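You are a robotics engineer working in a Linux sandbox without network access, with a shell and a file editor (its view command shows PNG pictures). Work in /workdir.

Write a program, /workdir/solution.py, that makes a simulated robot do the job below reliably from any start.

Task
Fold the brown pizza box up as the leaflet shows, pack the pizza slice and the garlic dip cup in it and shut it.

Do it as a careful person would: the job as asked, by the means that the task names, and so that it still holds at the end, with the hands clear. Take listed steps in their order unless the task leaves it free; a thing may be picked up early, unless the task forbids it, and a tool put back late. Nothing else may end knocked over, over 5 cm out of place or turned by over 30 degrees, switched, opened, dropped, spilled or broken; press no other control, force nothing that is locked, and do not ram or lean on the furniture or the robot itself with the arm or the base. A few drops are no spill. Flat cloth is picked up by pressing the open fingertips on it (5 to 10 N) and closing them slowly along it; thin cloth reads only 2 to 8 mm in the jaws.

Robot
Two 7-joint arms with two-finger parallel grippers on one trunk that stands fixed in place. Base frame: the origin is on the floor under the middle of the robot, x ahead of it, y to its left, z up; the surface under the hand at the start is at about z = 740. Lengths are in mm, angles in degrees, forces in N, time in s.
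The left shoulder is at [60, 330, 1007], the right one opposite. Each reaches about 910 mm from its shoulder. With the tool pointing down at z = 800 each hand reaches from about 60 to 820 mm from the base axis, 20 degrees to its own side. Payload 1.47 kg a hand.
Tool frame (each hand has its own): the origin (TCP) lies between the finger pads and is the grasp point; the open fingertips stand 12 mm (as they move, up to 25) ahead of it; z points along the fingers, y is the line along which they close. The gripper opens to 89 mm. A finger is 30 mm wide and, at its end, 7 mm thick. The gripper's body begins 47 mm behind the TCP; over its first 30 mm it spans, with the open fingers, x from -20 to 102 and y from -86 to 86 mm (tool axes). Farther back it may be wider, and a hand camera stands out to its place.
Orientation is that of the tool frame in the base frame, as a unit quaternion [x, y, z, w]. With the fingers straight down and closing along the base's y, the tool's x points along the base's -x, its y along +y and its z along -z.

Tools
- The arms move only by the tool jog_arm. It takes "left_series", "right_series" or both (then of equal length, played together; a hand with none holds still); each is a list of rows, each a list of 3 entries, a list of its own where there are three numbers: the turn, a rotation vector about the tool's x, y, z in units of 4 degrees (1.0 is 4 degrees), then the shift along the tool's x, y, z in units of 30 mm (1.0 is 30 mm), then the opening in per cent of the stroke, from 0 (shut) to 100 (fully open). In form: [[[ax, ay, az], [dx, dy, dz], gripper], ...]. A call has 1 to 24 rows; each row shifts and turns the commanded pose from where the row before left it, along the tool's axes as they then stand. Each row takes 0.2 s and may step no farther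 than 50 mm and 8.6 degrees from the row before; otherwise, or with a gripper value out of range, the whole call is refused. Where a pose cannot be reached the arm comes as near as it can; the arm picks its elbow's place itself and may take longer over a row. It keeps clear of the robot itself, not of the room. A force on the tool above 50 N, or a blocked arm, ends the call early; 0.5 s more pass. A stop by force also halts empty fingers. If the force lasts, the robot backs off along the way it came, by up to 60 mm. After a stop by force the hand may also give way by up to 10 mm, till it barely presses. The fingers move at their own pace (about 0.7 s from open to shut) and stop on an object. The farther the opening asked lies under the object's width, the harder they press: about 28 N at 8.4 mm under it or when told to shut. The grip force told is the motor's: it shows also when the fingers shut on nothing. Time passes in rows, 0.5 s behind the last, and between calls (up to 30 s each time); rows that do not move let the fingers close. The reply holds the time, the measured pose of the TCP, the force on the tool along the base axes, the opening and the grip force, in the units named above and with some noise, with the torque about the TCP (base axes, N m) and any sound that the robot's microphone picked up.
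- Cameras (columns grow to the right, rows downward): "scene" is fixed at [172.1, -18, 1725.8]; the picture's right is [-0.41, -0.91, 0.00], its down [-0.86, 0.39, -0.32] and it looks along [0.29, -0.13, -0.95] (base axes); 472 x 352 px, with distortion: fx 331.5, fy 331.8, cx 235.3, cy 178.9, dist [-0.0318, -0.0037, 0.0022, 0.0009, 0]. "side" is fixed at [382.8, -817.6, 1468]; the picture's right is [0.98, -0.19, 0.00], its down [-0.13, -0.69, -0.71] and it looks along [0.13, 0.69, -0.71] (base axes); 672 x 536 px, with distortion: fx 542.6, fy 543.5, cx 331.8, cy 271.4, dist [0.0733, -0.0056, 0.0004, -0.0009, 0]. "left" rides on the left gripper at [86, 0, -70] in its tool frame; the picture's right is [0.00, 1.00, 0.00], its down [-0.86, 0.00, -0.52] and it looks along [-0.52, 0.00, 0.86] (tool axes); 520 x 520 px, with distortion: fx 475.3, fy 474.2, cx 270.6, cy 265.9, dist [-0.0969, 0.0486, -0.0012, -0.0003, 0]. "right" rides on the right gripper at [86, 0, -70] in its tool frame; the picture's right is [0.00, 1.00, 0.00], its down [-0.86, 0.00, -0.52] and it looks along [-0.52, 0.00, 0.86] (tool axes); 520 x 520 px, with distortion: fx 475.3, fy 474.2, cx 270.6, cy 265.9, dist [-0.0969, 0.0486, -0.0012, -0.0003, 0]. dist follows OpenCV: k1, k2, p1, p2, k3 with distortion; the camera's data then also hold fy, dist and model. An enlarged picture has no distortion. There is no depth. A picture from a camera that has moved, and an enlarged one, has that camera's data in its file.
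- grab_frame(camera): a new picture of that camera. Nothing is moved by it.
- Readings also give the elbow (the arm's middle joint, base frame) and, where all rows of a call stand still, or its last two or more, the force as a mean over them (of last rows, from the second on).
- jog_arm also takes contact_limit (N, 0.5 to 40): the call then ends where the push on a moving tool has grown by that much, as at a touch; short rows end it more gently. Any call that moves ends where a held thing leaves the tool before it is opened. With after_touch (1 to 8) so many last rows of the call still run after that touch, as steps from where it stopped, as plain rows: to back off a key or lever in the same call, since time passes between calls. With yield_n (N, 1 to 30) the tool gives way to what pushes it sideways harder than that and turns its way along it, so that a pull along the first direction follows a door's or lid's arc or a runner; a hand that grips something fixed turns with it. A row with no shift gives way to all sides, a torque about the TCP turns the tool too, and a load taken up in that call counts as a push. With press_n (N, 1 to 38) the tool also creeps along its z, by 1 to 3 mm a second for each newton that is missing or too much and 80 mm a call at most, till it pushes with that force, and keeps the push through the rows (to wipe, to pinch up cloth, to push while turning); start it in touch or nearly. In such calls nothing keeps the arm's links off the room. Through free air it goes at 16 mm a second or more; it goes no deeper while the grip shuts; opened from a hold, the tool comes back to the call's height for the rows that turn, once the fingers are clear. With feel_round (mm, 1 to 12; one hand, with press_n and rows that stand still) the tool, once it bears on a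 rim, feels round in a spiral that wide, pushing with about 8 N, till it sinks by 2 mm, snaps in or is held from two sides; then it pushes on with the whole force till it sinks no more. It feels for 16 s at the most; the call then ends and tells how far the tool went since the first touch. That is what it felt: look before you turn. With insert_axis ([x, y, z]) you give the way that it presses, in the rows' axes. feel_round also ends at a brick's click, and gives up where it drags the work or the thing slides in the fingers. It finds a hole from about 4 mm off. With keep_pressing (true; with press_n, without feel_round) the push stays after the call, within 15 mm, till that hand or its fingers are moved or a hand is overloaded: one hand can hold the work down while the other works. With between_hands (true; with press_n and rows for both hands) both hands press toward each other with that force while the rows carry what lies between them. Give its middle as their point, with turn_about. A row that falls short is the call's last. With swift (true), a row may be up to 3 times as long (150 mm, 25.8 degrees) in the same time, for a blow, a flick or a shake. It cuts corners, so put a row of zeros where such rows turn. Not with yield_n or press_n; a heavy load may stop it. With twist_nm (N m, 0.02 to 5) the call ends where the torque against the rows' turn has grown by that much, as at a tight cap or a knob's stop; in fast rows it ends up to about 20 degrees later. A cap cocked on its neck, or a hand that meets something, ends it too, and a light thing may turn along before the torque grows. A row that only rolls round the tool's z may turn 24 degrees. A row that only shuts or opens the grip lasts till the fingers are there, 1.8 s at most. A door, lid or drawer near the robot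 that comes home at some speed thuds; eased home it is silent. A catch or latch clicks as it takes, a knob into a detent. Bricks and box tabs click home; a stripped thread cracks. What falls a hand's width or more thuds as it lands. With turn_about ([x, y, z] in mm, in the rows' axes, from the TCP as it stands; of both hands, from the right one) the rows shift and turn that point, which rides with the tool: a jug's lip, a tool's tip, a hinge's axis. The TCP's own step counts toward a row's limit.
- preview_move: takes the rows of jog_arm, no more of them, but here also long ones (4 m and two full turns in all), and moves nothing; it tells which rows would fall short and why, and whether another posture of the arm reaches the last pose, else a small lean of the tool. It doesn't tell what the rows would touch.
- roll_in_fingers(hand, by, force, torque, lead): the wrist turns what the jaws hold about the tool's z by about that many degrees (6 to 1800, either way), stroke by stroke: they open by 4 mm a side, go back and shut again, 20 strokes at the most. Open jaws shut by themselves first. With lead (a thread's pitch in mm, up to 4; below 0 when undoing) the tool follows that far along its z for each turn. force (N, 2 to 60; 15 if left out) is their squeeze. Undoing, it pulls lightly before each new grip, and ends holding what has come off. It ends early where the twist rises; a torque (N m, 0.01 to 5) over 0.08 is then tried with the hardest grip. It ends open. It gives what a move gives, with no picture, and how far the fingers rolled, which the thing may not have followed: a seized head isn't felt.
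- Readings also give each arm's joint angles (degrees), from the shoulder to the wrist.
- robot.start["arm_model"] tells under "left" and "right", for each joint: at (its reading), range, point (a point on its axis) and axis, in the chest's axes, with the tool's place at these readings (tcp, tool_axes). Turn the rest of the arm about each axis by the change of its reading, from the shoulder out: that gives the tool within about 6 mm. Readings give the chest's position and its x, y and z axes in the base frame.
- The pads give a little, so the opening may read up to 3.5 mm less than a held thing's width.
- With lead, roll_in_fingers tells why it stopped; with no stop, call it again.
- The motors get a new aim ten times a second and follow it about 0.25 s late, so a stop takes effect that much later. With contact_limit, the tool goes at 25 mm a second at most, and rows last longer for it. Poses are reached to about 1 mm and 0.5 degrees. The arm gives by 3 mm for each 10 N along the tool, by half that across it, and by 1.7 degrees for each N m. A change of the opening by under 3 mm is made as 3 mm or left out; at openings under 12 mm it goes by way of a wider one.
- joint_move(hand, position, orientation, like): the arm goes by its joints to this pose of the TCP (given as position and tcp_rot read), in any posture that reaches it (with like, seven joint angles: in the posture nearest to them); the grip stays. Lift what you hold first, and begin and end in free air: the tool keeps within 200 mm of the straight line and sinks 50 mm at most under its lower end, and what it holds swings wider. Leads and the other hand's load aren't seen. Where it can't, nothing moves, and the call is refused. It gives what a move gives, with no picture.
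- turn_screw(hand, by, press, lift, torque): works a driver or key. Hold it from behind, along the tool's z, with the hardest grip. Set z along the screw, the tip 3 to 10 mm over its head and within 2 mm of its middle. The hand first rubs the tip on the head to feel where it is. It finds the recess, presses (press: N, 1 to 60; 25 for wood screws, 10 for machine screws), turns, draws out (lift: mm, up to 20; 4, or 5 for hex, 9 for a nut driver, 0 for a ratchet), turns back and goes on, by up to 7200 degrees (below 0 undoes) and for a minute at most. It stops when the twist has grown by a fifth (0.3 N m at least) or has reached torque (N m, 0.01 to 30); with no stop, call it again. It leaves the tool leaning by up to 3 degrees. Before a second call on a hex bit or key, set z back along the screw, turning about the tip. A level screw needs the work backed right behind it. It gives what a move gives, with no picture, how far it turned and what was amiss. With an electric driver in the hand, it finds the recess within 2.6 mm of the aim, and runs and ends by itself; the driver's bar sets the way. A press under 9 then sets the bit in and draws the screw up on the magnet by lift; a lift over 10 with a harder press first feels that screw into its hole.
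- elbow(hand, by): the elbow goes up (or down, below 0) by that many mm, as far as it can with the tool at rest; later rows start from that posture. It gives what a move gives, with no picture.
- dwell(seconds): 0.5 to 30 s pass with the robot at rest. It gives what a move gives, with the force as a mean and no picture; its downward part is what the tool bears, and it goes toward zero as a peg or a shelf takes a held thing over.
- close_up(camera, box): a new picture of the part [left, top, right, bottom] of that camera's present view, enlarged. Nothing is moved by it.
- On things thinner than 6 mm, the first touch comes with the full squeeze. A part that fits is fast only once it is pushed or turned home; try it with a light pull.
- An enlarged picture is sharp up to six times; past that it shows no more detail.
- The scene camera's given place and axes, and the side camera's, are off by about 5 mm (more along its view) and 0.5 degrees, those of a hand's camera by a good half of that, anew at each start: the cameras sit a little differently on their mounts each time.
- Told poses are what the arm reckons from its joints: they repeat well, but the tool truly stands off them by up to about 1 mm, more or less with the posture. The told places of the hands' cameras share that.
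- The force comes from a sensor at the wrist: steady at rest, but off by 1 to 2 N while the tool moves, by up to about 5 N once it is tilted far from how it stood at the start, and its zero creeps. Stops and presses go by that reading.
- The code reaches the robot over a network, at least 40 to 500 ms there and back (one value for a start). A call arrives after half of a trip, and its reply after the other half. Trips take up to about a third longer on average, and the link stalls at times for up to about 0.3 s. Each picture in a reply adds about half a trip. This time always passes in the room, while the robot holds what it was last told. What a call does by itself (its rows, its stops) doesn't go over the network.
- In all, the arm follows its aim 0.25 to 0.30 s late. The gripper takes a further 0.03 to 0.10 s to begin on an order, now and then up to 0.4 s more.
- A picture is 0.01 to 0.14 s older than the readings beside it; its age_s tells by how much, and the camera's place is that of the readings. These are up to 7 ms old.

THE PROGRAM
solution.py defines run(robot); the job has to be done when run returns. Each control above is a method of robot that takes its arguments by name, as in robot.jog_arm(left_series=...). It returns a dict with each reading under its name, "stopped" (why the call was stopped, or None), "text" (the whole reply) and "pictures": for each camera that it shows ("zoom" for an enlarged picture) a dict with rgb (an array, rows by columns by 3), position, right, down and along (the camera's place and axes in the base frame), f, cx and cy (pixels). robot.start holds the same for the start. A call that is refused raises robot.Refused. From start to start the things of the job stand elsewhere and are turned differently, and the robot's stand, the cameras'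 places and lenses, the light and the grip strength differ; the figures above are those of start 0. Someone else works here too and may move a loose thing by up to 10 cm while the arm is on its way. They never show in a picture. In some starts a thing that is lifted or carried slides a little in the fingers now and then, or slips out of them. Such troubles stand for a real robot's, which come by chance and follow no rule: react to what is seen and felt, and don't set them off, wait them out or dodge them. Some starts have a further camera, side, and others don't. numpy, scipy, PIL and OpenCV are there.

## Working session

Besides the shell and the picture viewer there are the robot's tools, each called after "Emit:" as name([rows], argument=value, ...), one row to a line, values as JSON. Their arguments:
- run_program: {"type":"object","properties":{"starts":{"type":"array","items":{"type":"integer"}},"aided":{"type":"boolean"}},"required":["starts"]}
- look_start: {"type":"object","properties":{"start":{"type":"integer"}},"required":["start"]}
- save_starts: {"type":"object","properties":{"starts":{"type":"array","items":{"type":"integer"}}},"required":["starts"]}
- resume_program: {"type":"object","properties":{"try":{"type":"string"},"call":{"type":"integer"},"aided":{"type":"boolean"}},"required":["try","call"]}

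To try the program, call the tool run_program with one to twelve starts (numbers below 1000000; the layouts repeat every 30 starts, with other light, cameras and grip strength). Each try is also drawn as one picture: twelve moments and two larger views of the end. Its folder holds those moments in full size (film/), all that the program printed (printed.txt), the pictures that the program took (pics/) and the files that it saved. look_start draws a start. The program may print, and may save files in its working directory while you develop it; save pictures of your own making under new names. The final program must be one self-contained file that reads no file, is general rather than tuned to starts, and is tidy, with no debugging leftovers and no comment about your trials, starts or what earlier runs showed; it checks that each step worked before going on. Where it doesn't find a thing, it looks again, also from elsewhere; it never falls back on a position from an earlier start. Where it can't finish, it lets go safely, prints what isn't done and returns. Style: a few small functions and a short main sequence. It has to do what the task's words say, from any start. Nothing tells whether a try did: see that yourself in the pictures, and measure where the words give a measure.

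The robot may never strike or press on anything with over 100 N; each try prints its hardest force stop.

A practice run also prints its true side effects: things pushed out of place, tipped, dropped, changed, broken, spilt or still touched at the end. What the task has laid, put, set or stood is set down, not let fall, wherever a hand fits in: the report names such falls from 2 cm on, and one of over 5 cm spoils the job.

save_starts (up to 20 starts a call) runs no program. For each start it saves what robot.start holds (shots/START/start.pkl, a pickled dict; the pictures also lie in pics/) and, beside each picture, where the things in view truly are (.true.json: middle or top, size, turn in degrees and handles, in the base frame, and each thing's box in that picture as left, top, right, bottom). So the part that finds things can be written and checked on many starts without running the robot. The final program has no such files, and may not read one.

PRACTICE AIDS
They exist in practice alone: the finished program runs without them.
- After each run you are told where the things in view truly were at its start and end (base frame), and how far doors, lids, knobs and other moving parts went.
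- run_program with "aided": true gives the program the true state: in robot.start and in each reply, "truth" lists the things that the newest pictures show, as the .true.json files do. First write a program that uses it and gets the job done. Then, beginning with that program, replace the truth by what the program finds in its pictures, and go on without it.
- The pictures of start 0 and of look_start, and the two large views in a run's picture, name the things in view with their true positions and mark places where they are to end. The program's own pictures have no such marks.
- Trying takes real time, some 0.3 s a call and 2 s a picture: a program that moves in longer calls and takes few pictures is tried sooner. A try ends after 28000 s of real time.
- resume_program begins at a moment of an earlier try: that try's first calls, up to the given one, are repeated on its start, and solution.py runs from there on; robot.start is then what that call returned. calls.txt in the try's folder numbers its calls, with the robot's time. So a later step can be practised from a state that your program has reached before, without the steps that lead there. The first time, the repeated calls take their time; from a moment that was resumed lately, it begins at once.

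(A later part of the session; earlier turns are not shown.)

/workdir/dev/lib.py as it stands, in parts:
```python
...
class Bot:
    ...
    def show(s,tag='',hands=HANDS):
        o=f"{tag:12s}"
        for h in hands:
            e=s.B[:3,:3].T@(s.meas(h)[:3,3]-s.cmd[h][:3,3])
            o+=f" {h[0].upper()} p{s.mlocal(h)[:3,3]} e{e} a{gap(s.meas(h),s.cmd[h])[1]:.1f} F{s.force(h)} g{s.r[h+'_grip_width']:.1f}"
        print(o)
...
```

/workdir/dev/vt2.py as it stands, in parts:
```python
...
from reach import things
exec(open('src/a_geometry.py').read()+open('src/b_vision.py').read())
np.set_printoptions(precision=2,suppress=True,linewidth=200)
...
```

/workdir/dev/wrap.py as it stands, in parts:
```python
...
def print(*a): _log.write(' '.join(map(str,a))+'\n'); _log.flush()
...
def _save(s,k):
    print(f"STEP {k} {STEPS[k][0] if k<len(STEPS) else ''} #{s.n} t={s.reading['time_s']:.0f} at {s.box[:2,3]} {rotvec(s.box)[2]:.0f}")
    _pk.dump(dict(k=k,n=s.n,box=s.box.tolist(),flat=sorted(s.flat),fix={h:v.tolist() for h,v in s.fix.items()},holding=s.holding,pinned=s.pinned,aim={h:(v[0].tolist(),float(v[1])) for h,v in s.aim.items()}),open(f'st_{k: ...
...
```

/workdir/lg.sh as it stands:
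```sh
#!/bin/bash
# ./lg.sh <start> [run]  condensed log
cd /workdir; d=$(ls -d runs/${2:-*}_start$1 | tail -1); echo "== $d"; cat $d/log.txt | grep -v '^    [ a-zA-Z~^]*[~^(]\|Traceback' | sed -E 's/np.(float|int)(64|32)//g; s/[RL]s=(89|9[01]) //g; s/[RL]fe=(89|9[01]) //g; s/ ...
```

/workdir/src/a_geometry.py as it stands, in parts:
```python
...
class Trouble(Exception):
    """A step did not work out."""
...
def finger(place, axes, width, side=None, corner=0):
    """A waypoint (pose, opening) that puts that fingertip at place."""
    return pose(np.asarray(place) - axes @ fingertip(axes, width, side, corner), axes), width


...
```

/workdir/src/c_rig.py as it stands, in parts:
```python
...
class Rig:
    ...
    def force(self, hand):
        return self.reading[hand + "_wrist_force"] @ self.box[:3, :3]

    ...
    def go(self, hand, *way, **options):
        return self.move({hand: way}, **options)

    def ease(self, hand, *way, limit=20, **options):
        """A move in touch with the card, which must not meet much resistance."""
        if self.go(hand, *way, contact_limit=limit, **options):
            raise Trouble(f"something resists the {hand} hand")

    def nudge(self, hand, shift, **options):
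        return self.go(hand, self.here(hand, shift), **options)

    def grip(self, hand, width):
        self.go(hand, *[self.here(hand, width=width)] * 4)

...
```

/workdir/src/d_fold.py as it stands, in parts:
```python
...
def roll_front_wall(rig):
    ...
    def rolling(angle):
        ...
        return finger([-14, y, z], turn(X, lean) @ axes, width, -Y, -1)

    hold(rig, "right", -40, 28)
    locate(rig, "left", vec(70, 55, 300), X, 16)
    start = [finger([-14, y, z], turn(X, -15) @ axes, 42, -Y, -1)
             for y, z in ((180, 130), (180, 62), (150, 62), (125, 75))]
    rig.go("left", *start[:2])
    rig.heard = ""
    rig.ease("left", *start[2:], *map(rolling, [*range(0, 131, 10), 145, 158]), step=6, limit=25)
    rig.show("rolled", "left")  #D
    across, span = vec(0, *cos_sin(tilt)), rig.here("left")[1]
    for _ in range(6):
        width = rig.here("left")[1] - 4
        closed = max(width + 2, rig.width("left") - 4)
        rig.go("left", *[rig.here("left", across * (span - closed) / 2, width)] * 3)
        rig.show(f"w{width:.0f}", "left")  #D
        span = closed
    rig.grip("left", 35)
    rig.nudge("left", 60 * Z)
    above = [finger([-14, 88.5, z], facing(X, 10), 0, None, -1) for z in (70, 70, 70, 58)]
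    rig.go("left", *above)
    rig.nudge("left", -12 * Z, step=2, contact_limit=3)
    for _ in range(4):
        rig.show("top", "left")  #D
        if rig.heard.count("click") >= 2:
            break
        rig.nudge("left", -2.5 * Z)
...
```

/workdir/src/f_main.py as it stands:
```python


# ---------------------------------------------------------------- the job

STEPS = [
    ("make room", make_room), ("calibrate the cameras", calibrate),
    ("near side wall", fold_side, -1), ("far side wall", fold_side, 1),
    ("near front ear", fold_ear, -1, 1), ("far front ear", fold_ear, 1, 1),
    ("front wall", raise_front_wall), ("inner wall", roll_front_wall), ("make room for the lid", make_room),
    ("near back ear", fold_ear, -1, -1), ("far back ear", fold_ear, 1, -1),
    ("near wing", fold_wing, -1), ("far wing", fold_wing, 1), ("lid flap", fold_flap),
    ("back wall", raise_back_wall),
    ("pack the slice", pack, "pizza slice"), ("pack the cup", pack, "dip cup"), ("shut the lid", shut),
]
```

Emit:
run_program(starts=[0,13,10,2], aided=true)

```text
start 0: the program ran to its end; ended at 324 s after 190 calls; force stops 0; side effects: lunch box is still touched; lunch box inner is still touched; picture: runs/042_start0/film.png
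truly, at the start (base frame, mm): brown pizza box middle [490.0, -152.0, 741.0], turned 144.0 degrees; pizza slice middle [671.0, 59.0, 750.0], turned -93.0 degrees; brown pizza box inside top [489.0, -154.0, 743.0], turned 144.0 degrees; garlic dip cup middle [447.0, 171.0, 752.0], turned -176.0 degrees; brown pizza box back wall middle [423.0, -246.0, 741.0], turned to -0.0 degrees (shut 90.0, open 0.0); brown pizza box right front ear middle [469.0, 8.0, 741.0], turned to -0.0 degrees (shut 90.0, open 0.0); brown pizza box right back ear middle [333.0, -181.0, 741.0], turned to 0.0 degrees (shut 90.0, open 0.0); brown pizza box right side middle [400.0, -88.0, 741.0], turned to 0.0 degrees (shut 90.0, open 0.0); brown pizza box left back ear middle [513.0, -310.0, 741.0], turned to 0.0 degrees (shut 90.0, open 0.0); brown pizza box left side middle [580.0, -217.0, 741.0], turned to 0.0 degrees (shut 90.0, open 0.0); brown pizza box lid middle [359.0, -336.0, 741.0], turned to 0.0 degrees (shut 90.0, open 0.0); brown pizza box front wall middle [558.0, -58.0, 741.0], turned to -0.0 degrees (shut 90.0, open 0.0); brown pizza box right lid wing middle [275.0, -280.0, 741.0], turned to 0.0 degrees (shut 90.0, open 0.0); brown pizza box inner wall middle [589.0, -14.0, 741.0], turned to 0.0 degrees (shut 90.0, open 0.0); brown pizza box wall top middle [574.0, -36.0, 741.0], turned to -0.0 degrees (shut 90.0, open 0.0); brown pizza box left lid wing middle [438.0, -397.0, 741.0], turned to 0.0 degrees (shut 90.0, open 0.0)
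truly, at the end (base frame, mm): brown pizza box middle [472.0, -164.0, 741.0], turned 179.0 degrees; pizza slice middle [671.0, 59.0, 750.0], turned -93.0 degrees; brown pizza box inside top [472.0, -165.0, 743.0], turned 179.0 degrees; garlic dip cup middle [447.0, 171.0, 752.0], turned -176.0 degrees; brown pizza box inner wall middle [475.0, -16.0, 779.0], turned to 27.7 degrees (shut 90.0, open 0.0); brown pizza box wall top middle [475.0, -23.0, 753.0], turned to 41.7 degrees (shut 90.0, open 0.0); brown pizza box front wall middle [474.0, -48.0, 746.0], turned to 10.2 degrees (shut 90.0, open 0.0); brown pizza box back wall middle [470.0, -279.0, 741.0], turned to 0.2 degrees (shut 90.0, open 0.0); brown pizza box right front ear middle [415.0, -70.0, 767.0], turned to 81.8 degrees (shut 90.0, open 0.0); brown pizza box left front ear middle [535.0, -73.0, 769.0], turned to 82.8 degrees (shut 90.0, open 0.0); brown pizza box right side middle [385.0, -162.0, 766.0], turned to 87.2 degrees (shut 90.0, open 0.0); brown pizza box left side middle [562.0, -165.0, 765.0], turned to 83.3 degrees (shut 90.0, open 0.0); brown pizza box left back ear middle [566.0, -280.0, 764.0], turned to -13.7 degrees (shut 90.0, open 0.0); brown pizza box right back ear middle [369.0, -273.0, 765.0], turned to -31.7 degrees (shut 90.0, open 0.0); brown pizza box lid middle [469.0, -390.0, 742.0], turned to -0.2 degrees (shut 90.0, open 0.0); brown pizza box right lid wing middle [368.0, -391.0, 742.0], turned to 0.2 degrees (shut 90.0, open 0.0)
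truly, parts that move: brown pizza box back wall turns from 90 (shut) to 0 (open) degrees: -0 at the start, -0.1 to 0.2 on the way, 0.2 at the end; brown pizza box right front ear turns from 90 (shut) to 0 (open) degrees: -0 at the start, -62.8 to 144.3 on the way, 81.8 at the end; brown pizza box right back ear turns from 90 (shut) to 0 (open) degrees: 0 at the start, -62.7 to 0.1 on the way, -31.7 at the end; brown pizza box right side turns from 90 (shut) to 0 (open) degrees: 0 at the start, 0 to 156 on the way, 87.2 at the end; brown pizza box left back ear turns from 90 (shut) to 0 (open) degrees: 0 at the start, -32.6 to 0.2 on the way, -13.7 at the end; brown pizza box left side turns from 90 (shut) to 0 (open) degrees: 0 at the start, 0 to 148 on the way, 83.3 at the end; brown pizza box lid turns from 90 (shut) to 0 (open) degrees: 0 at the start, -0.2 to 0.1 on the way, -0.2 at the end; brown pizza box front wall turns from 90 (shut) to 0 (open) degrees: -0 at the start, -0.1 to 10.2 on the way, 10.2 at the end

start 13: the program ran to its end; ended at 296 s after 168 calls; force stops 0; side effects: lunch box is still touched; picture: runs/042_start13/film.png
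truly, at the start (base frame, mm): brown pizza box middle [369.0, -182.0, 741.0], turned -178.0 degrees; pizza slice middle [493.0, 158.0, 750.0], turned 92.0 degrees; brown pizza box inside top [369.0, -183.0, 743.0], turned -178.0 degrees; garlic dip cup middle [434.0, 63.0, 752.0], turned -105.0 degrees; pizza box leaflet middle [728.0, -173.0, 873.0], turned -72.0 degrees; brown pizza box left back ear middle [484.0, -293.0, 741.0], turned to 0.0 degrees (shut 90.0, open 0.0); brown pizza box inner wall middle [363.0, -12.0, 741.0], turned to 0.0 degrees (shut 90.0, open 0.0); brown pizza box wall top middle [364.0, -39.0, 741.0], turned to -0.0 degrees (shut 90.0, open 0.0); brown pizza box left front ear middle [475.0, -60.0, 741.0], turned to -0.0 degrees (shut 90.0, open 0.0); brown pizza box left side middle [480.0, -178.0, 741.0], turned to 0.0 degrees (shut 90.0, open 0.0); brown pizza box left lid wing middle [478.0, -407.0, 741.0], turned to 0.0 degrees (shut 90.0, open 0.0); brown pizza box front wall middle [365.0, -66.0, 741.0], turned to -0.0 degrees (shut 90.0, open 0.0); brown pizza box back wall middle [373.0, -297.0, 741.0], turned to -0.0 degrees (shut 90.0, open 0.0); brown pizza box lid middle [377.0, -408.0, 741.0], turned to 0.0 degrees (shut 90.0, open 0.0); brown pizza box right front ear middle [254.0, -68.0, 741.0], turned to -0.0 degrees (shut 90.0, open 0.0); brown pizza box lid flap middle [381.0, -514.0, 741.0], turned to 0.0 degrees (shut 90.0, open 0.0)
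truly, at the end (base frame, mm): brown pizza box middle [405.0, -203.0, 741.0], turned -179.0 degrees; pizza slice middle [493.0, 158.0, 750.0], turned 92.0 degrees; brown pizza box inside top [405.0, -205.0, 743.0], turned -179.0 degrees; garlic dip cup middle [434.0, 63.0, 752.0], turned -105.0 degrees; brown pizza box back wall middle [408.0, -319.0, 742.0], turned to 0.3 degrees (shut 90.0, open 0.0); brown pizza box inner wall middle [403.0, -101.0, 797.0], turned to 70.8 degrees (shut 90.0, open 0.0); brown pizza box right side middle [319.0, -205.0, 766.0], turned to 90.2 degrees (shut 90.0, open 0.0); brown pizza box left side middle [493.0, -201.0, 766.0], turned to 87.1 degrees (shut 90.0, open 0.0); brown pizza box wall top middle [402.0, -81.0, 783.0], turned to 28.8 degrees (shut 90.0, open 0.0); brown pizza box right back ear middle [306.0, -315.0, 765.0], turned to -35.2 degrees (shut 90.0, open 0.0); brown pizza box left back ear middle [506.0, -314.0, 765.0], turned to -23.2 degrees (shut 90.0, open 0.0); brown pizza box front wall middle [403.0, -96.0, 761.0], turned to 51.8 degrees (shut 90.0, open 0.0); brown pizza box right front ear middle [346.0, -115.0, 765.0], turned to 87.5 degrees (shut 90.0, open 0.0); brown pizza box left front ear middle [462.0, -111.0, 767.0], turned to 85.1 degrees (shut 90.0, open 0.0); brown pizza box lid middle [410.0, -429.0, 742.0], turned to -0.3 degrees (shut 90.0, open 0.0); brown pizza box right lid wing middle [309.0, -434.0, 742.0], turned to 0.1 degrees (shut 90.0, open 0.0)
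truly, parts that move: brown pizza box left back ear turns from 90 (shut) to 0 (open) degrees: 0 at the start, -51.6 to 0.1 on the way, -23.2 at the end; brown pizza box inner wall turns from 90 (shut) to 0 (open) degrees: 0 at the start, 0 to 122.8 on the way, 70.8 at the end; brown pizza box wall top turns from 90 (shut) to 0 (open) degrees: -0 at the start, -0 to 58.2 on the way, 28.8 at the end; brown pizza box left front ear turns from 90 (shut) to 0 (open) degrees: -0 at the start, -51.6 to 144.5 on the way, 85.1 at the end; brown pizza box left side turns from 90 (shut) to 0 (open) degrees: 0 at the start, 0 to 152.8 on the way, 87.1 at the end; brown pizza box left lid wing turns from 90 (shut) to 0 (open) degrees: 0 at the start, 0 to 0.2 on the way, 0.1 at the end; brown pizza box front wall turns from 90 (shut) to 0 (open) degrees: -0 at the start, -0.1 to 90.6 on the way, 51.8 at the end; brown pizza box back wall turns from 90 (shut) to 0 (open) degrees: -0 at the start, -0 to 0.3 on the way, 0.3 at the end

start 10: the program ran to its end; ended at 193 s after 116 calls; force stops 0; side effects: lunch box is still touched; lunch box right side is still touched; picture: runs/042_start10/film.png
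truly, at the start (base frame, mm): brown pizza box middle [619.0, -76.0, 741.0], turned -172.0 degrees; pizza slice middle [577.0, 204.0, 750.0], turned 7.0 degrees; brown pizza box inside top [619.0, -77.0, 743.0], turned -172.0 degrees; garlic dip cup middle [476.0, 120.0, 752.0], turned -98.0 degrees; brown pizza box inner wall middle [595.0, 93.0, 741.0], turned to 0.0 degrees (shut 90.0, open 0.0); brown pizza box right front ear middle [493.0, 25.0, 741.0], turned to -0.0 degrees (shut 90.0, open 0.0); brown pizza box wall top middle [599.0, 66.0, 741.0], turned to -0.0 degrees (shut 90.0, open 0.0); brown pizza box front wall middle [603.0, 39.0, 741.0], turned to -0.0 degrees (shut 90.0, open 0.0); brown pizza box right side middle [510.0, -92.0, 741.0], turned to 0.0 degrees (shut 90.0, open 0.0); brown pizza box right back ear middle [527.0, -205.0, 741.0], turned to 0.0 degrees (shut 90.0, open 0.0); brown pizza box left front ear middle [712.0, 57.0, 741.0], turned to -0.0 degrees (shut 90.0, open 0.0); brown pizza box back wall middle [636.0, -190.0, 741.0], turned to -0.0 degrees (shut 90.0, open 0.0); brown pizza box right lid wing middle [553.0, -317.0, 741.0], turned to 0.0 degrees (shut 90.0, open 0.0)
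truly, at the end (base frame, mm): brown pizza box middle [539.0, -154.0, 741.0], turned -179.0 degrees; pizza slice middle [577.0, 204.0, 750.0], turned 7.0 degrees; brown pizza box inside top [539.0, -156.0, 743.0], turned -179.0 degrees; garlic dip cup middle [476.0, 120.0, 752.0], turned -98.0 degrees; brown pizza box right side middle [472.0, -155.0, 755.0], turned to 145.9 degrees (shut 90.0, open 0.0); brown pizza box front wall middle [537.0, -38.0, 742.0], turned to 0.0 degrees (shut 90.0, open 0.0); brown pizza box right front ear middle [463.0, -41.0, 766.0], turned to -28.3 degrees (shut 90.0, open 0.0); brown pizza box back wall middle [540.0, -270.0, 741.0], turned to 0.1 degrees (shut 90.0, open 0.0); brown pizza box wall top middle [537.0, -11.0, 742.0], turned to -0.0 degrees (shut 90.0, open 0.0); brown pizza box right back ear middle [466.0, -267.0, 765.0], turned to -28.2 degrees (shut 90.0, open 0.0); brown pizza box left side middle [649.0, -152.0, 742.0], turned to 0.1 degrees (shut 90.0, open 0.0); brown pizza box inner wall middle [536.0, 16.0, 742.0], turned to -0.0 degrees (shut 90.0, open 0.0); brown pizza box left front ear middle [647.0, -35.0, 742.0], turned to 0.0 degrees (shut 90.0, open 0.0); brown pizza box left back ear middle [651.0, -268.0, 742.0], turned to 0.2 degrees (shut 90.0, open 0.0); brown pizza box lid middle [542.0, -380.0, 742.0], turned to -0.1 degrees (shut 90.0, open 0.0); brown pizza box right lid wing middle [441.0, -385.0, 742.0], turned to 0.3 degrees (shut 90.0, open 0.0)
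truly, parts that move: brown pizza box inner wall turns from 90 (shut) to 0 (open) degrees: 0 at the start, 0 to 0 on the way, -0 at the end; brown pizza box right front ear turns from 90 (shut) to 0 (open) degrees: -0 at the start, -28.3 to -0 on the way, -28.3 at the end; brown pizza box wall top turns from 90 (shut) to 0 (open) degrees: -0 at the start, -0 to -0 on the way, -0 at the end; brown pizza box front wall turns from 90 (shut) to 0 (open) degrees: -0 at the start, -0 to -0 on the way, 0 at the end; brown pizza box right side turns from 90 (shut) to 0 (open) degrees: 0 at the start, 0 to 145.9 on the way, 145.9 at the end; brown pizza box right back ear turns from 90 (shut) to 0 (open) degrees: 0 at the start, -28.3 to 0.1 on the way, -28.2 at the end; brown pizza box left front ear turns from 90 (shut) to 0 (open) degrees: -0 at the start, -0 to -0 on the way, 0 at the end; brown pizza box back wall turns from 90 (shut) to 0 (open) degrees: -0 at the start, -0 to 0.1 on the way, 0.1 at the end

start 2: the program ran to its end; ended at 122 s after 69 calls; force stops 0; side effects: lunch box is still touched; lunch box right side is still touched; picture: runs/042_start2/film.png
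truly, at the start (base frame, mm): brown pizza box middle [523.0, -254.0, 741.0], turned 180.0 degrees; pizza slice middle [547.0, 105.0, 750.0], turned -133.0 degrees; brown pizza box inside top [523.0, -256.0, 743.0], turned 180.0 degrees; garlic dip cup middle [598.0, -4.0, 752.0], turned -122.0 degrees; brown pizza box right side middle [412.0, -254.0, 741.0], turned to 0.0 degrees (shut 90.0, open 0.0); brown pizza box right back ear middle [412.0, -369.0, 741.0], turned to 0.0 degrees (shut 90.0, open 0.0); brown pizza box right front ear middle [413.0, -136.0, 741.0], turned to -0.0 degrees (shut 90.0, open 0.0); brown pizza box inner wall middle [524.0, -84.0, 741.0], turned to 0.0 degrees (shut 90.0, open 0.0); brown pizza box wall top middle [523.0, -111.0, 741.0], turned to -0.0 degrees (shut 90.0, open 0.0); brown pizza box back wall middle [523.0, -370.0, 741.0], turned to -0.0 degrees (shut 90.0, open 0.0); brown pizza box front wall middle [523.0, -138.0, 741.0], turned to -0.0 degrees (shut 90.0, open 0.0); brown pizza box right lid wing middle [421.0, -483.0, 741.0], turned to 0.0 degrees (shut 90.0, open 0.0); brown pizza box lid middle [522.0, -480.0, 741.0], turned to 0.0 degrees (shut 90.0, open 0.0); brown pizza box left side middle [634.0, -254.0, 741.0], turned to 0.0 degrees (shut 90.0, open 0.0); brown pizza box left back ear middle [633.0, -370.0, 741.0], turned to 0.0 degrees (shut 90.0, open 0.0); brown pizza box left front ear middle [634.0, -137.0, 741.0], turned to -0.0 degrees (shut 90.0, open 0.0)
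truly, at the end (base frame, mm): brown pizza box middle [468.0, -211.0, 741.0], turned 180.0 degrees; pizza slice middle [547.0, 105.0, 750.0], turned -133.0 degrees; brown pizza box inside top [468.0, -212.0, 743.0], turned 180.0 degrees; garlic dip cup middle [598.0, -4.0, 752.0], turned -122.0 degrees; brown pizza box right side middle [402.0, -211.0, 756.0], turned to 144.4 degrees (shut 90.0, open 0.0); brown pizza box front wall middle [469.0, -95.0, 741.0], turned to 0.0 degrees (shut 90.0, open 0.0); brown pizza box back wall middle [468.0, -327.0, 741.0], turned to 0.1 degrees (shut 90.0, open 0.0); brown pizza box right front ear middle [395.0, -96.0, 765.0], turned to -24.3 degrees (shut 90.0, open 0.0); brown pizza box wall top middle [469.0, -68.0, 742.0], turned to -0.0 degrees (shut 90.0, open 0.0); brown pizza box right back ear middle [395.0, -323.0, 764.0], turned to -24.2 degrees (shut 90.0, open 0.0); brown pizza box left side middle [579.0, -211.0, 742.0], turned to 0.1 degrees (shut 90.0, open 0.0); brown pizza box inner wall middle [469.0, -41.0, 742.0], turned to -0.0 degrees (shut 90.0, open 0.0); brown pizza box left front ear middle [579.0, -93.0, 742.0], turned to 0.0 degrees (shut 90.0, open 0.0); brown pizza box left back ear middle [579.0, -326.0, 742.0], turned to 0.1 degrees (shut 90.0, open 0.0); brown pizza box lid middle [468.0, -437.0, 742.0], turned to -0.1 degrees (shut 90.0, open 0.0); brown pizza box right lid wing middle [367.0, -440.0, 742.0], turned to 0.5 degrees (shut 90.0, open 0.0)
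truly, parts that move: brown pizza box right side turns from 90 (shut) to 0 (open) degrees: 0 at the start, 0 to 144.4 on the way, 144.4 at the end; brown pizza box right back ear turns from 90 (shut) to 0 (open) degrees: 0 at the start, -24.2 to 0 on the way, -24.2 at the end; brown pizza box right front ear turns from 90 (shut) to 0 (open) degrees: -0 at the start, -24.3 to -0 on the way, -24.3 at the end; brown pizza box inner wall turns from 90 (shut) to 0 (open) degrees: 0 at the start, 0 to 0 on the way, -0 at the end; brown pizza box wall top turns from 90 (shut) to 0 (open) degrees: -0 at the start, -0 to -0 on the way, -0 at the end; brown pizza box back wall turns from 90 (shut) to 0 (open) degrees: -0 at the start, -0 to 0.1 on the way, 0.1 at the end; brown pizza box front wall turns from 90 (shut) to 0 (open) degrees: -0 at the start, -0 to -0 on the way, 0 at the end; brown pizza box right lid wing turns from 90 (shut) to 0 (open) degrees: 0 at the start, 0 to 0.5 on the way, 0.5 at the end
```

```bash
cd /workdir; f() { ./lg.sh $1 | grep -v '^ z=\|^ line\|^locate\|^STEP.*ear' | sed -E 's/ ?[RL][bf]e=-[0-9]+//g'; }; f 0 | tail -32; f 13 | tail -26; f 10 | tail -12; f 2 | tail -12
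```

```text
slid #52 t=85 box[26.5 -13.9] yaw-10.6 | 
survey 68 #60 t=96 box[-1.7 1.2] yaw0.9 | 
place ((39.75), (470), (-160), 0, (44.0))
press L p[0.3 42.2 29.9] e[0. 0. 0.] F[-3.3 2.7 10.3] g50.4 R p[0.7 -193.5 29.5] e[0. 0. 0.] F[-2.8 -0.1 11.8] g50.8 | 
slid L p[3.8 -9.1 30.3] e[0. 0. 0.] F[0.3 1.6 7.7] g50.0 R p[32.6 -240.2 29.9] e[0. 0. 0.] F[-2.8 3.1 7.2] g50.0 | 
slid #77 t=124 box[3.2 8.] yaw-3.1 | 
survey 94 #85 t=135 box[-0.7 0.8] yaw0.1 | 
place ((39.75), (470), (-160), 0, (44.0))
STEP 1 calibrate the cameras #85 t=135 at [473.7 -162.8] -1
calib 649 {'left': array([-0.8, 1.7, -2.7, -0. , 0.4, 0.2]), 'right': array([-1.1, -1.2, -2.5, -0.2, 0.1, 0.1])} #94 t=147 box[0.1 0.] yaw-0.1 | 
hold L p[-0.5 40. 30.6] e[0. 0. 0.] F[-0.7 0.2 31.3] g37.6 | 
 standing 48
 lift z0=0.1 at=-1.7 F0=[-0.1 -0.5 -1.6] F=[-11.7 0.2 4.3]
released #115 t=180 box[2.1 0.7] yaw0.9 | Rs=11
bent R p[-4.4 -21.2 38.4] e[-1.7 1. 2.5] F[-3.9 0.3 5.7] g89.2 | Rs=156
 standing 90
STEP 3 far side wall #126 t=205 at [475. -162.5] -0
 standing 49
 lift z0=0.0 at=-0.8 F0=[-0.5 -0.3 -0.8] F=[11.6 0.1 2.9]
released #139 t=223 box[-3. 0.3] yaw-0.6 | Ls=14
bent R p[7.9 -23.5 42.5] e[5.2 -1.3 6.6] F[3.2 -0.3 10.3] g89.2 | Ls=148
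 standing 86
hold R p[-0.1 -46.3 29.4] e[0. 0. 0.] F[-1.3 0.9 28.5] g45.6 | Ls=85
ear L p[-77.4 84.7 52.7] e[-0.4 0.2 0.2] F[-0.3 -0.3 -0.3] g22.8 | Ls=85 Rfe=144
ear L p[77.6 83.5 53.1] e[0.6 -0.9 0.6] F[0.1 -0.3 -0.3] g22.8 | Rs=87 Ls=88 Rfe=82 Lfe=146
STEP 6 front wall #176 t=300 at [472.3 -162.3] -1
 lift z0=0.6 at=-0.7 F0=[0.3 0.1 -0.4] F=[-0.6 11.8 4.1]
released #189 t=321 box[-0.4 -1.6] yaw0.0 | Rs=87 Ls=83 Rfe=82 Lfe=83 wt=9 iw=6
 _save(rig,k); STEPS[k][1](rig,*STEPS[k][2:])
 rig.ease("left", *hook, under(18, 26, 60), under(4, 16, 30), step=6)
<run_path>.Trouble: something resists the left hand

bent R p[5.6 -21.7 40.4] e[2.9 0.5 4.5] F[1.9 1.2 9.4] g89.2 | Ls=153
 standing 88
hold R p[-1.1 -46.7 28.8] e[0. 0. 0.] F[-0.2 1.1 25.6] g44.7 | Ls=87
ear L p[-75.9 85. 51.5] e[1.1 0.5 -1.] F[-2.6 1.4 -0.8] g22.5 | Ls=87 Rfe=145
ear L p[76.1 84.7 52.4] e[-0.8 0.2 -0.1] F[0.8 1.4 0.] g22.5 | Rs=88 Ls=92 Rfe=84 Lfe=144
STEP 6 front wall #125 t=220 at [403.5 -200.8] 1
 lift z0=-0.4 at=-1.8 F0=[-0.3 0. 0.4] F=[-0.7 11.5 3.4]
released #138 t=240 box[1.3 -2.2] yaw-0.2 | Rs=88 Ls=86 Rfe=84 Lfe=82 wt=4 iw=10
hooked L p[-7.3 133.9 44.5] e[1.1 0.9 -0.3] F[0.4 3.4 2.2] g30.9 | Rs=88 Ls=86 Rfe=84 Lfe=82 fw=7 wt=21 iw=54
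pinched L p[-7. 142.7 43.8] e[1.2 2.7 -0.2] F[0.8 4.7 1.9] g2.7 | Rs=88 Ls=86 Rfe=84 Lfe=82 fw=7 wt=24 iw=60
up L p[-7. 92.2 89.8] e[1.2 0.7 -0.2] F[1.6 2.5 -1.3] g2.7 | Rs=86 Ls=84 fw=86 wt=4 iw=1
STEP 7 inner wall #144 t=255 at [403.6 -200.8] 1
rolled L p[-7. 71.3 56.1] e[1.3 -7.4 16.] F[-1.6 1.3 26.2] g41.2 | Rs=85 Ls=84 Rfe=92 Lfe=92 fw=91 wt=29 iw=107
w30 L p[-7.3 75.1 52.8] e[1. -2. 13.1] F[-2.8 7.3 24.3] g34.0 | Rs=86 Ls=86 fw=91 wt=37 iw=113
w26 L p[-6.9 79.8 43.6] e[1.4 -0.9 3.1] F[1.4 1.6 6.6] g26.0 | Rs=87 Ls=87 fw=90 wt=44 iw=119
w22 L p[-8.6 81.9 41.2] e[0. 0. 0.] F[0.1 -2.5 2.4] g23.1 | Rs=87 Ls=87 fw=90 wt=45 iw=123
w18 L p[-8.8 83.4 42.] e[-0.2 -0.5 0.4] F[0.1 -1.5 1.] g19.9 | Rs=88 Ls=88 fw=90 wt=49 iw=122
w14 L p[-8.7 84.9 42.] e[-0. -0.9 -0.] F[-0. -1.6 0.6] g16.4 | Rs=88 Ls=88 fw=91 wt=55 iw=122
w10 L p[-8.9 86. 42.4] e[-0.2 -1.6 -0.] F[1. -4.4 -2.1] g14.5 | Rs=88 Ls=88 fw=91 wt=58 iw=121
top L p[-3.1 88. 80.2] e[0. 0. 0.] F[0.2 0.2 1.] g0.0 | Rs=88 Ls=87 Rfe=86 Lfe=85 fw=51 wt=33 iw=86
top L p[-3.4 87.4 79.4] e[-0.3 -0.6 1.7] F[-0.6 -0.3 3.] g0.0 | Rs=88 Ls=88 Rfe=86 Lfe=86 fw=52 wt=33 iw=86
top L p[-3.2 86.5 78.9] e[-0.1 -1.5 3.7] F[-1.1 -0.2 5.3] g0.0 | Rs=88 Ls=88 Rfe=86 Lfe=86 fw=53 wt=33 iw=87
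top L p[-3.3 85.2 76.7] e[-0.2 -2.8 4.] F[-1.1 -1.4 5.7] g0.0 | Rfe=88 Lfe=88 fw=54 wt=34 iw=89
 _save(rig,k); STEPS[k][1](rig,*STEPS[k][2:])
<run_path>.Trouble: the tabs do not click in

hold L p[-2.9 40.5 29.2] e[0. 0. 0.] F[-1.6 1.1 32.9] g37.7 | 
 standing 50
 lift z0=0.1 at=-2.8 F0=[0.4 -0.2 -0.5] F=[-12.2 -0.6 3.]
released #88 t=138 box[3.4 0.9] yaw0.3 | 
bent R p[-3. -23. 35.6] e[-0.3 -0.8 -0.3] F[0.4 -0. -0.8] g88.7 | 
 standing 49
 lift z0=0.2 at=-2.3 F0=[0.2 -0.4 -0.7] F=[-12.5 -0.1 3.2]
released #110 t=179 box[2.3 1.] yaw0.8 | Rs=10
 _save(rig,k); STEPS[k][1](rig,*STEPS[k][2:])
 rig.ease("right", *map(behind, np.linspace(15, bend, 18)), step=6, limit=25)
<run_path>.Trouble: something resists the right hand

survey 226 #33 t=57 box[0.9 -2.9] yaw-0.1 | 
place ((39.25), (450), (-210), 0, (44.0))
STEP 1 calibrate the cameras #33 t=57 at [464.2 -208.1] -1
calib 654 {'left': array([1.7, -1.9, -0. , 0.1, -0.1, -0.5]), 'right': array([1.2, -0.9, -2.7, -0.3, -0. , -0.2])} #42 t=70 box[0.3 0.1] yaw-0.2 | fl=1
hold L p[-1.8 40.2 30.3] e[0. 0. 0.] F[-0.7 0.2 31.] g37.7 | fl=1
 standing 49
 lift z0=0.1 at=-1.2 F0=[0.7 -0.8 0.] F=[-12.1 -0.7 3.5]
released #63 t=107 box[2.4 1.] yaw0.8 | Rs=11
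 _save(rig,k); STEPS[k][1](rig,*STEPS[k][2:])
 rig.ease("right", *map(behind, np.linspace(15, bend, 18)), step=6, limit=25)
<run_path>.Trouble: something resists the right hand
```

```bash
cd /workdir; ./lg.sh 0 | grep -A8 'STEP 6' | tail -7| sed -E 's/ ?[RL][bf]e=-?[0-9]+//g; s/[RL]s=.. //g'; ./lg.sh 13 | grep -A9 'STEP 6' | tail -8| sed -E 's/ ?[RL][bf]e=-?[0-9]+//g; s/[RL]s=.. //g'; ./lg.sh 10 | grep -A5 'lift z0' | head -7; tail -3 runs/042_start0/q.txt | cut -c1-200; ls runs/042_start0/film; cat dev/mont.py; grep -n "hooked\|^54\|^grip\|^w[0-9]\|^158\|^145\|^130\|^top\|^open" runs/0[23]*_start1/log.txt | tail -22 | sed -E 's/  +/ /g; s/ ?[RL][bf]e=-?[0-9]+//g; s/[RL]s=.. //g; s/runs.(...)_start1.log.txt:[0-9]+:/\1 /' | cut -c1-150
```

```text
 lift z0=0.6 at=-0.7 F0=[0.3 0.1 -0.4] F=[-0.6 11.8 4.1]
 z=7.6 F=[-0.6 11.8 1.1] fw=1 wt=4 iw=4
 z=16.9 F=[-0.9 11.3 1.7] fw=2 wt=8 iw=8
 z=24.3 F=[0.4 12.8 3.3] fw=2 wt=13 iw=13
 z=31.4 F=[-0.1 10.4 4.1] wt=23 iw=17
 z=37.0 F=[-0.2 10.5 6.1] wt=27 iw=22
released #189 t=321 box[-0.4 -1.6] yaw0.0 | wt=9 iw=6
 lift z0=-0.4 at=-1.8 F0=[-0.3 0. 0.4] F=[-0.7 11.5 3.4]
 z=8.9 F=[0.6 10.7 0.6] fw=1 wt=4 iw=4
 z=15.9 F=[0.4 12.8 2.] fw=2 wt=8 iw=8
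 z=23.8 F=[-0.4 11.5 2.4] fw=2 wt=13 iw=13
 z=30.6 F=[-0.7 12.1 4.9] wt=18 iw=21
 z=36.5 F=[0.4 10.1 5.1] wt=18 iw=30
released #138 t=240 box[1.3 -2.2] yaw-0.2 | wt=4 iw=10
hooked L p[-7.3 133.9 44.5] e[1.1 0.9 -0.3] F[0.4 3.4 2.2] g30.9 | fw=7 wt=21 iw=54
 lift z0=0.1 at=-2.8 F0=[0.4 -0.2 -0.5] F=[-12.2 -0.6 3.]
 z=6.6 F=[-10.6 0.1 -1.7] Rs=8
 z=12.9 F=[-11.5 -1.2 -2.3] Rs=15
 z=22.2 F=[0.1 -0.1 -0.1] 
released #88 t=138 box[3.4 0.9] yaw0.3 | 
locate 43 #91 t=141 box[1.7 -0.1] yaw-0.3 | 
--
188 jog_arm [45.4, 22.8, -2.6, 122.9, -32.7, 22.1, 71.8] [118.9, -37.2, -120.8, 138.7, 30.1, 28.3, -123.3] [471.2, -32.4, 795.1] [0.985, -0.004, 0.174, 0.008] [471.3, -210.6, 769.3] [0.657, 0.648, 0.2
189 jog_arm [45.7, 25.3, -6.6, 126.9, -37.5, 13.7, 74.9] [118.9, -37.2, -120.7, 138.8, 30.1, 28.2, -123.3] [471.0, -7.9, 761.4] [0.984, -0.006, 0.175, 0.018] [471.3, -210.6, 769.3] [0.657, 0.648, 0.27
190 jog_arm [45.4, 22.1, -3.5, 124.8, -33.7, 19.6, 72.5] [118.9, -37.2, -120.7, 138.8, 30.1, 28.2, -123.3] [471.0, -26.6, 794.1] [0.984, -0.004, 0.178, 0.017] [471.4, -210.7, 769.3] [0.657, 0.648, 0.2
00_0s.png
01_20s.png
02_46s.png
03_66s.png
04_84s.png
05_102s.png
06_132s.png
07_160s.png
08_192s.png
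09_226s.png
10_284s.png
11_324s.png
import sys,glob,cv2,numpy as np,os
d=sorted(glob.glob('/workdir/runs/*'))[-1]
args=sys.argv[1:]
if args and args[0].startswith('runs/'): d='/workdir/'+args.pop(0)
W=int(os.environ.get('W',480)); C=int(os.environ.get('C',3))
fs=[f'{d}/snap_{a}.png' if not a.endswith('.png') else f'{d}/{a}' for a in args] if args else sorted(glob.glob(d+'/snap_*.png'))
ims=[]
for f in fs:
    i=cv2.imread(f); i=cv2.resize(i,(W,int(W*i.shape[0]/i.shape[1])),interpolation=cv2.INTER_AREA)
    i=(255*(i/255.)**0.75).astype(np.uint8)
    cv2.putText(i,os.path.basename(f)[:-4].replace('snap_',''),(4,16),0,0.55,(0,255,255),1); ims.append(i)
H=max(i.shape[0] for i in ims); ims=[np.pad(i,((0,H-i.shape[0]),(0,0),(0,0))) for i in ims]
C=min(C,len(ims))
while len(ims)%C: ims.append(np.zeros_like(ims[0]))
cv2.imwrite('/workdir/pics/m.png',np.vstack([np.hstack(ims[k:k+C]) for k in range(0,len(ims),C)]))
033 top89 L p[-9.2 67.7 81.9] e[-0.9 -0.7 0. ] a0.2 F[ 0.3 -0.3 0.4] g0.0 R p[ -6.6 -57.9 90.8] e[1.6 0.7 0.4] a0.3 F[-0. 0.5 -0.2] g0.0
033 top91 L p[-8.9 67.3 76.9] e[-0.7 -1.2 0.6] a0.1 F[ 0.3 -0.2 0.1] g0.0 R p[ -6.6 -57.9 90.8] e[1.6 0.7 0.4] a0.3 F[-0.1 0.5 -0.1] g0.0
033 top92 L p[-9.1 67.4 73.6] e[-0.9 -1. 0.1] a0.1 F[ 0.1 -0.1 0.3] g0.0 R p[ -6.6 -57.8 90.8] e[1.6 0.8 0.4] a0.3 F[-0.1 0.5 -0.1] g0.0
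034 gripped #26 t=443.3 box[1. 0.1 2. ] yaw0 tilt0 | fw=90 wt=85 iw=96 bw=34 lid=-1 Lw=94 lid flap=54
034 top82 L p[ -8. 66.7 101.6] e[ 0.2 -0.1 0.3] a0.5 F[ 0.4 -0.2 0.3] g0.0 R p[ -8.3 -56.9 90.5] e[-0.1 1.7 0.1] a0.2 F[-0.2 0.2 0. ] g0.0
034 top86 L p[-8.9 67.3 90.2] e[-0.7 -0.7 -0. ] a0.5 F[ 0.3 -0.2 0.3] g0.0 R p[ -8.3 -56.9 90.4] e[-0.1 1.7 -0. ] a0.2 F[-0.2 0.3 0. ] g0.0
034 top89 L p[-8.1 67.8 81.3] e[ 0.2 -0.7 -0.6] a0.5 F[ 0.2 -0.1 0. ] g0.0 R p[ -8.3 -56.8 90.5] e[-0.1 1.8 0.1] a0.2 F[-0.4 0.3 0. ] g0.0
034 top91 L p[-8.5 67.9 76.5] e[-0.3 -0.5 0.2] a0.5 F[ 0.2 -0.1 0.5] g0.0 R p[ -8.3 -56.9 90.4] e[-0.1 1.7 -0. ] a0.2 F[-0.2 0.2 -0.2] g0.0
034 top92 L p[-8.4 68.2 73.4] e[-0.2 -0.3 -0.1] a0.5 F[0.3 0.2 0.5] g0.0 R p[ -8.3 -56.9 90.5] e[-0.1 1.7 0.1] a0.2 F[-0.3 0.2 0. ] g0.0
035 top82 L p[ 2. 68.3 112.7] e[ 2. -1.5 12.4] a1.2 F[-4. -0.3 19.7] g49.9 R p[ 0.5 -61.7 85.9] e[ 0.5 -1.3 0.4] a0.3 F[-0.1 -3.4 3.2] g48.7
035 top86 L p[ 2.9 68.1 111.1] e[ 2.9 -2.9 21.9] a1.7 F[-7. 1. 35.8] g53.5 R p[ 0.1 -61.1 86.2] e[ 0.1 -0.7 0.7] a0.1 F[ 1.2 -2.1 2.4] g48.7
035 top89 L p[ 4.9 68.1 112.2] e[0. 0. 0.] a0.0 F[-0.9 0.5 3.7] g49.9 R p[ -0.1 -60.7 86.4] e[-0.1 -0.3 0.9] a0.1 F[-0.2 0.1 0.5] g48.5
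035 top91 L p[ 6.1 67. 112.1] e[0. 0. 0.] a0.0 F[-0.5 0.8 4.3] g49.9 R p[ 0.1 -60.9 86.3] e[ 0.1 -0.5 0.8] a0.1 F[-0.8 0.2 3.5] g48.5
035 top92 L p[ 7.7 65.8 111.7] e[0. 0. 0.] a0.0 F[-0.7 0.4 3.8] g49.9 R p[ 0.1 -60.9 86.2] e[ 0.1 -0.5 0.7] a0.1 F[-0.8 0.2 2.9] g48.5
036 top L p[ 0.8 68.7 95.1] e[0.8 0.6 0.2] a0.1 F[-0. 0.4 1.1] g50.9 R p[ 0.2 -89.3 143. ] e[ 0.2 -0. -0.7] a0.3 F[ 0.2 0.1 -0.3] g49.9
036 top L p[ 0.8 68.7 81.8] e[0. 0. 0.] a0.0 F[0.1 0.1 1. ] g50.4 R p[ 0.2 -89.3 143. ] e[ 0.2 -0. -0.7] a0.4 F[ 0.1 0.4 -0.3] g49.9
036 top L p[ 1.3 68.8 81.4] e[0.5 0. 2.6] a0.6 F[-0.9 -0.4 4.7] g50.9 R p[ 0.2 -89.3 143.1] e[ 0.2 -0. -0.6] a0.4 F[ 0.2 0.3 -0.4] g49.9
037 top L p[ 0.2 69.1 94.2] e[ 0.2 0.9 -0.7] a0.2 F[0.1 0.2 1.1] g49.7 R p[ 0. -88.7 143.1] e[ 0. 0.6 -0.6] a0.5 F[ 0.2 0.2 -0.4] g48.7
037 top L p[ 0.4 68.1 81.9] e[0. 0. 0.] a0.0 F[-0.1 -0.4 2.3] g49.7 R p[ 0. -88.8 143.1] e[ 0. 0.5 -0.6] a0.5 F[ 0.1 0.3 -0.4] g48.7
037 top L p[ 0.4 68.7 81.5] e[-0. 0.6 2.6] a0.7 F[-1.3 -0.1 6.3] g49.9 R p[ -0.1 -88.8 143.2] e[-0.1 0.5 -0.5] a0.5 F[ 0.1 0.2 -0.4] g48.7
038 top L p[ 0.2 69.1 71.9] e[0. 0. 0.] a0.0 F[ 0.5 -0.6 2. ] g49.7 R p[ -0.7 -55.1 76.4] e[-0.7 1. -0.2] a0.3 F[-0.1 0.1 -0.2] g49.9
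038 top L p[ 0.3 69.3 71.8] e[0.1 0.2 1.9] a0.2 F[-0.5 -1.2 4.5] g49.7 R p[ -0.6 -55.2 76.5] e[-0.6 0.9 -0.1] a0.3 F[-0. 0.2 -0.1] g49.9
```

```bash
cd /workdir; python3 -c "
import cv2
a=cv2.imread('runs/042_start0/film.png'); print(a.shape); cv2.imwrite('pics/m.png',a[a.shape[0]*3//5:])"; grep -h "^w[0-9]\|^158\|^145\|^130\|^open\|^top " $(grep -l '^w[0-9]' runs/0[23]*_start1/log.txt | tail -1) | sed -E 's/  +/ /g; s/ ?[RL][bf]e=-?[0-9]+//g; s/[RL]s=.. //g; s/box.*\|//' | cut -c1-130 | head -24
```

```text
(1000, 1280, 3)
130 L p[-8.5 72.8 54.7] e[-0.4 -0.9 2.4] a0.5 F[0.1 0.7 5.9] g41.3
145 L p[-8.6 73.9 46.2] e[-0.4 -1.8 0.9] a0.3 F[-0.1 -0.8 4.2] g37.9
158 L p[-8.8 76.7 41.5] e[0. 0. 0.] a0.0 F[ 0.8 -0.5 1.5] g34.3
w30 L p[-8.8 77.9 42.2] e[0. 0.2 0.5] a0.1 F[-0.9 0.3 1.5] g31.9
w26 L p[-8.4 78.6 43. ] e[ 0.4 -1.1 0.9] a0.4 F[-0.3 -2.4 1.6] g30.7
w22 L p[-8.5 80.1 43.1] e[ 0.3 -0.2 0.8] a1.0 F[ 0.7 -2.5 2.6] g28.1
w18 L p[-8.5 82.5 44.1] e[0.3 0.9 1.6] a1.1 F[-0.5 -0.6 3.9] g24.0
w14 L p[-8.6 84.3 44.3] e[0.2 0.7 1.3] a0.9 F[ 0.6 -1.5 3.1] g19.7
w10 L p[-8.5 86.7 44.2] e[0.3 1. 0.8] a0.3 F[ 0.5 -0.4 3.6] g15.1
open #12 t=205.8  fw=90 wt=77 iw=102
top L p[-3.1 88.8 78.6] e[0. 0. 0.] a0.0 F[ 0.1 -0.1 0.1] g0.0
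top L p[-2.9 88.3 77.9] e[ 0.2 -0.5 1.8] a0.1 F[-0.3 -0. 2.6] g0.0
top L p[-2.9 87.4 77.4] e[ 0.3 -1.4 3.8] a0.2 F[-2.5 1.4 7.7] g0.0
top L p[-2.7 87. 77.3] e[ 0.5 -1.8 6.2] a0.3 F[-4.4 1.9 11.7] g0.0
top L p[-2.6 86.9 77.2] e[ 0.6 -1.9 8.6] a0.3 F[-5.1 3.2 17.3] g0.0
```

View /workdir/pics/m.png

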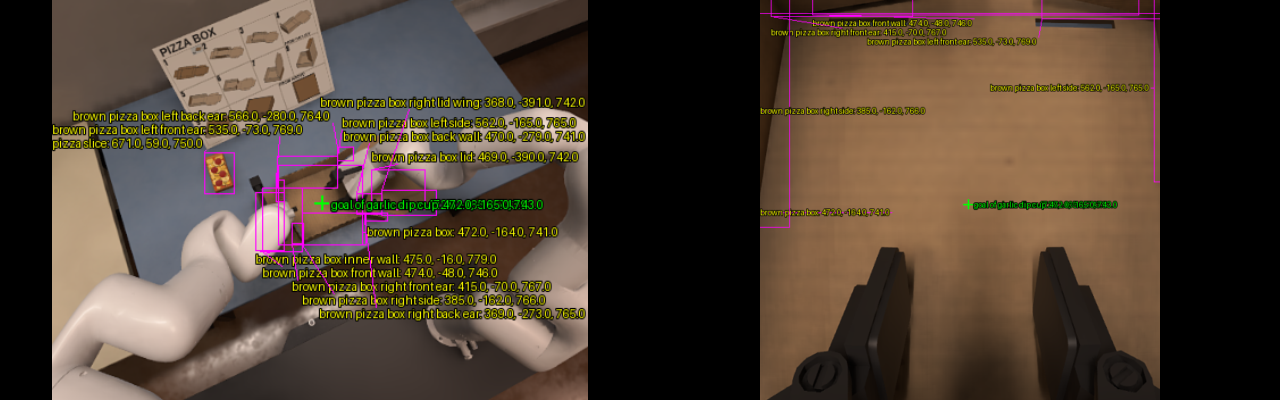

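```bash
cd /workdir; cat > dev/ed.py <<'E'
def sub(f,a,b):
    f={'A':'src/a_geometry.py','V':'src/b_vision.py','R':'src/c_rig.py','D':'src/d_fold.py','P':'src/e_pack.py','M':'src/f_main.py'}.get(f,f)
    s=open(f).read(); assert s.count(a)==1,(f,s.count(a),a); open(f,'w').write(s.replace(a,b))
def fn(f,name,new):
    """replace a whole top-level function"""
    import re
    f={'A':'src/a_geometry.py','V':'src/b_vision.py','R':'src/c_rig.py','D':'src/d_fold.py','P':'src/e_pack.py','M':'src/f_main.py'}.get(f,f)
    s=open(f).read(); a=s.index(f'def {name}('); m=re.search(r'\n\n\n(?=\S)',s[a:]); b=a+m.start()+1 if m else len(s)
    open(f,'w').write(s[:a]+new.strip('\n')+'\n'+s[b:])
E
python3 - <<'E'
import sys;sys.path.insert(0,'dev')
from ed import *
sub('R','''            raise Trouble(f"something resists the {hand} hand")''','''            self.show("RESIST", hand)  #D
            raise Trouble(f"something resists the {hand} hand")''')
sub('D','''*map(rolling, [*range(0, 131, 10), 145, 158]), step=6, limit=25)''','''*map(rolling, range(0, 101, 10)), step=6, limit=25)
    rig.show("100", "left")  #D
    for angle in (115, 130, 145, 158):
        rig.go("left", rolling(angle), step=4)
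        rig.show(f"{angle}", "left")  #D''')
sub('D','''    rig.show("rolled", "left")  #D
''','')
sub('D','''    rig.grip("left", 35)
''','''    rig.go("left", *[finger([-14, 88.5, 20], axes, 8, None, -1)] * 2, step=3, swing=3)
    rig.show("level", "left")  #D
    rig.grip("left", 0)
    rig.show("shut", "left")  #D
    for _ in range(5):
        rig.nudge("left", -3 * Z)
        rig.show("down", "left")  #D
        if rig.force("left")[2] > 32:
            break
    rig.grip("left", 35)
    rig.show("open", "left")  #D
''')
E
cat > lg.sh <<'E'
#!/bin/bash
# ./lg.sh <start> [run]  condensed log
cd /workdir; d=$(ls -d runs/${2:-*}_start$1 | tail -1); echo "== $d"; cat $d/log.txt | grep -v '^    [ a-zA-Z~^_]*[~^(.]\|Traceback\|_save(rig\|in run$' | sed -E 's/np.(float|int)(64|32)//g; s/[RL]s=(8[6-9]|9[01]) ?//g; s/[RL][fb]e=(8[6-9]|9[0-3]|-[0-9]+) ?//g; s/ fw=(89|90|91) wt=(8[5-9]|9[0-5]) iw=(8[5-9]|9[0-5])//; s/  +/ /g; s/\[ /[/g; s/ \]/]/g; s/File "[^"]*", //; s/ e\[-?0. -?0. -?0.\]//g' | cut -c1-200
E
./rs.sh 042_start13 7 8
```

```text
resume 042_start13 call 144
```

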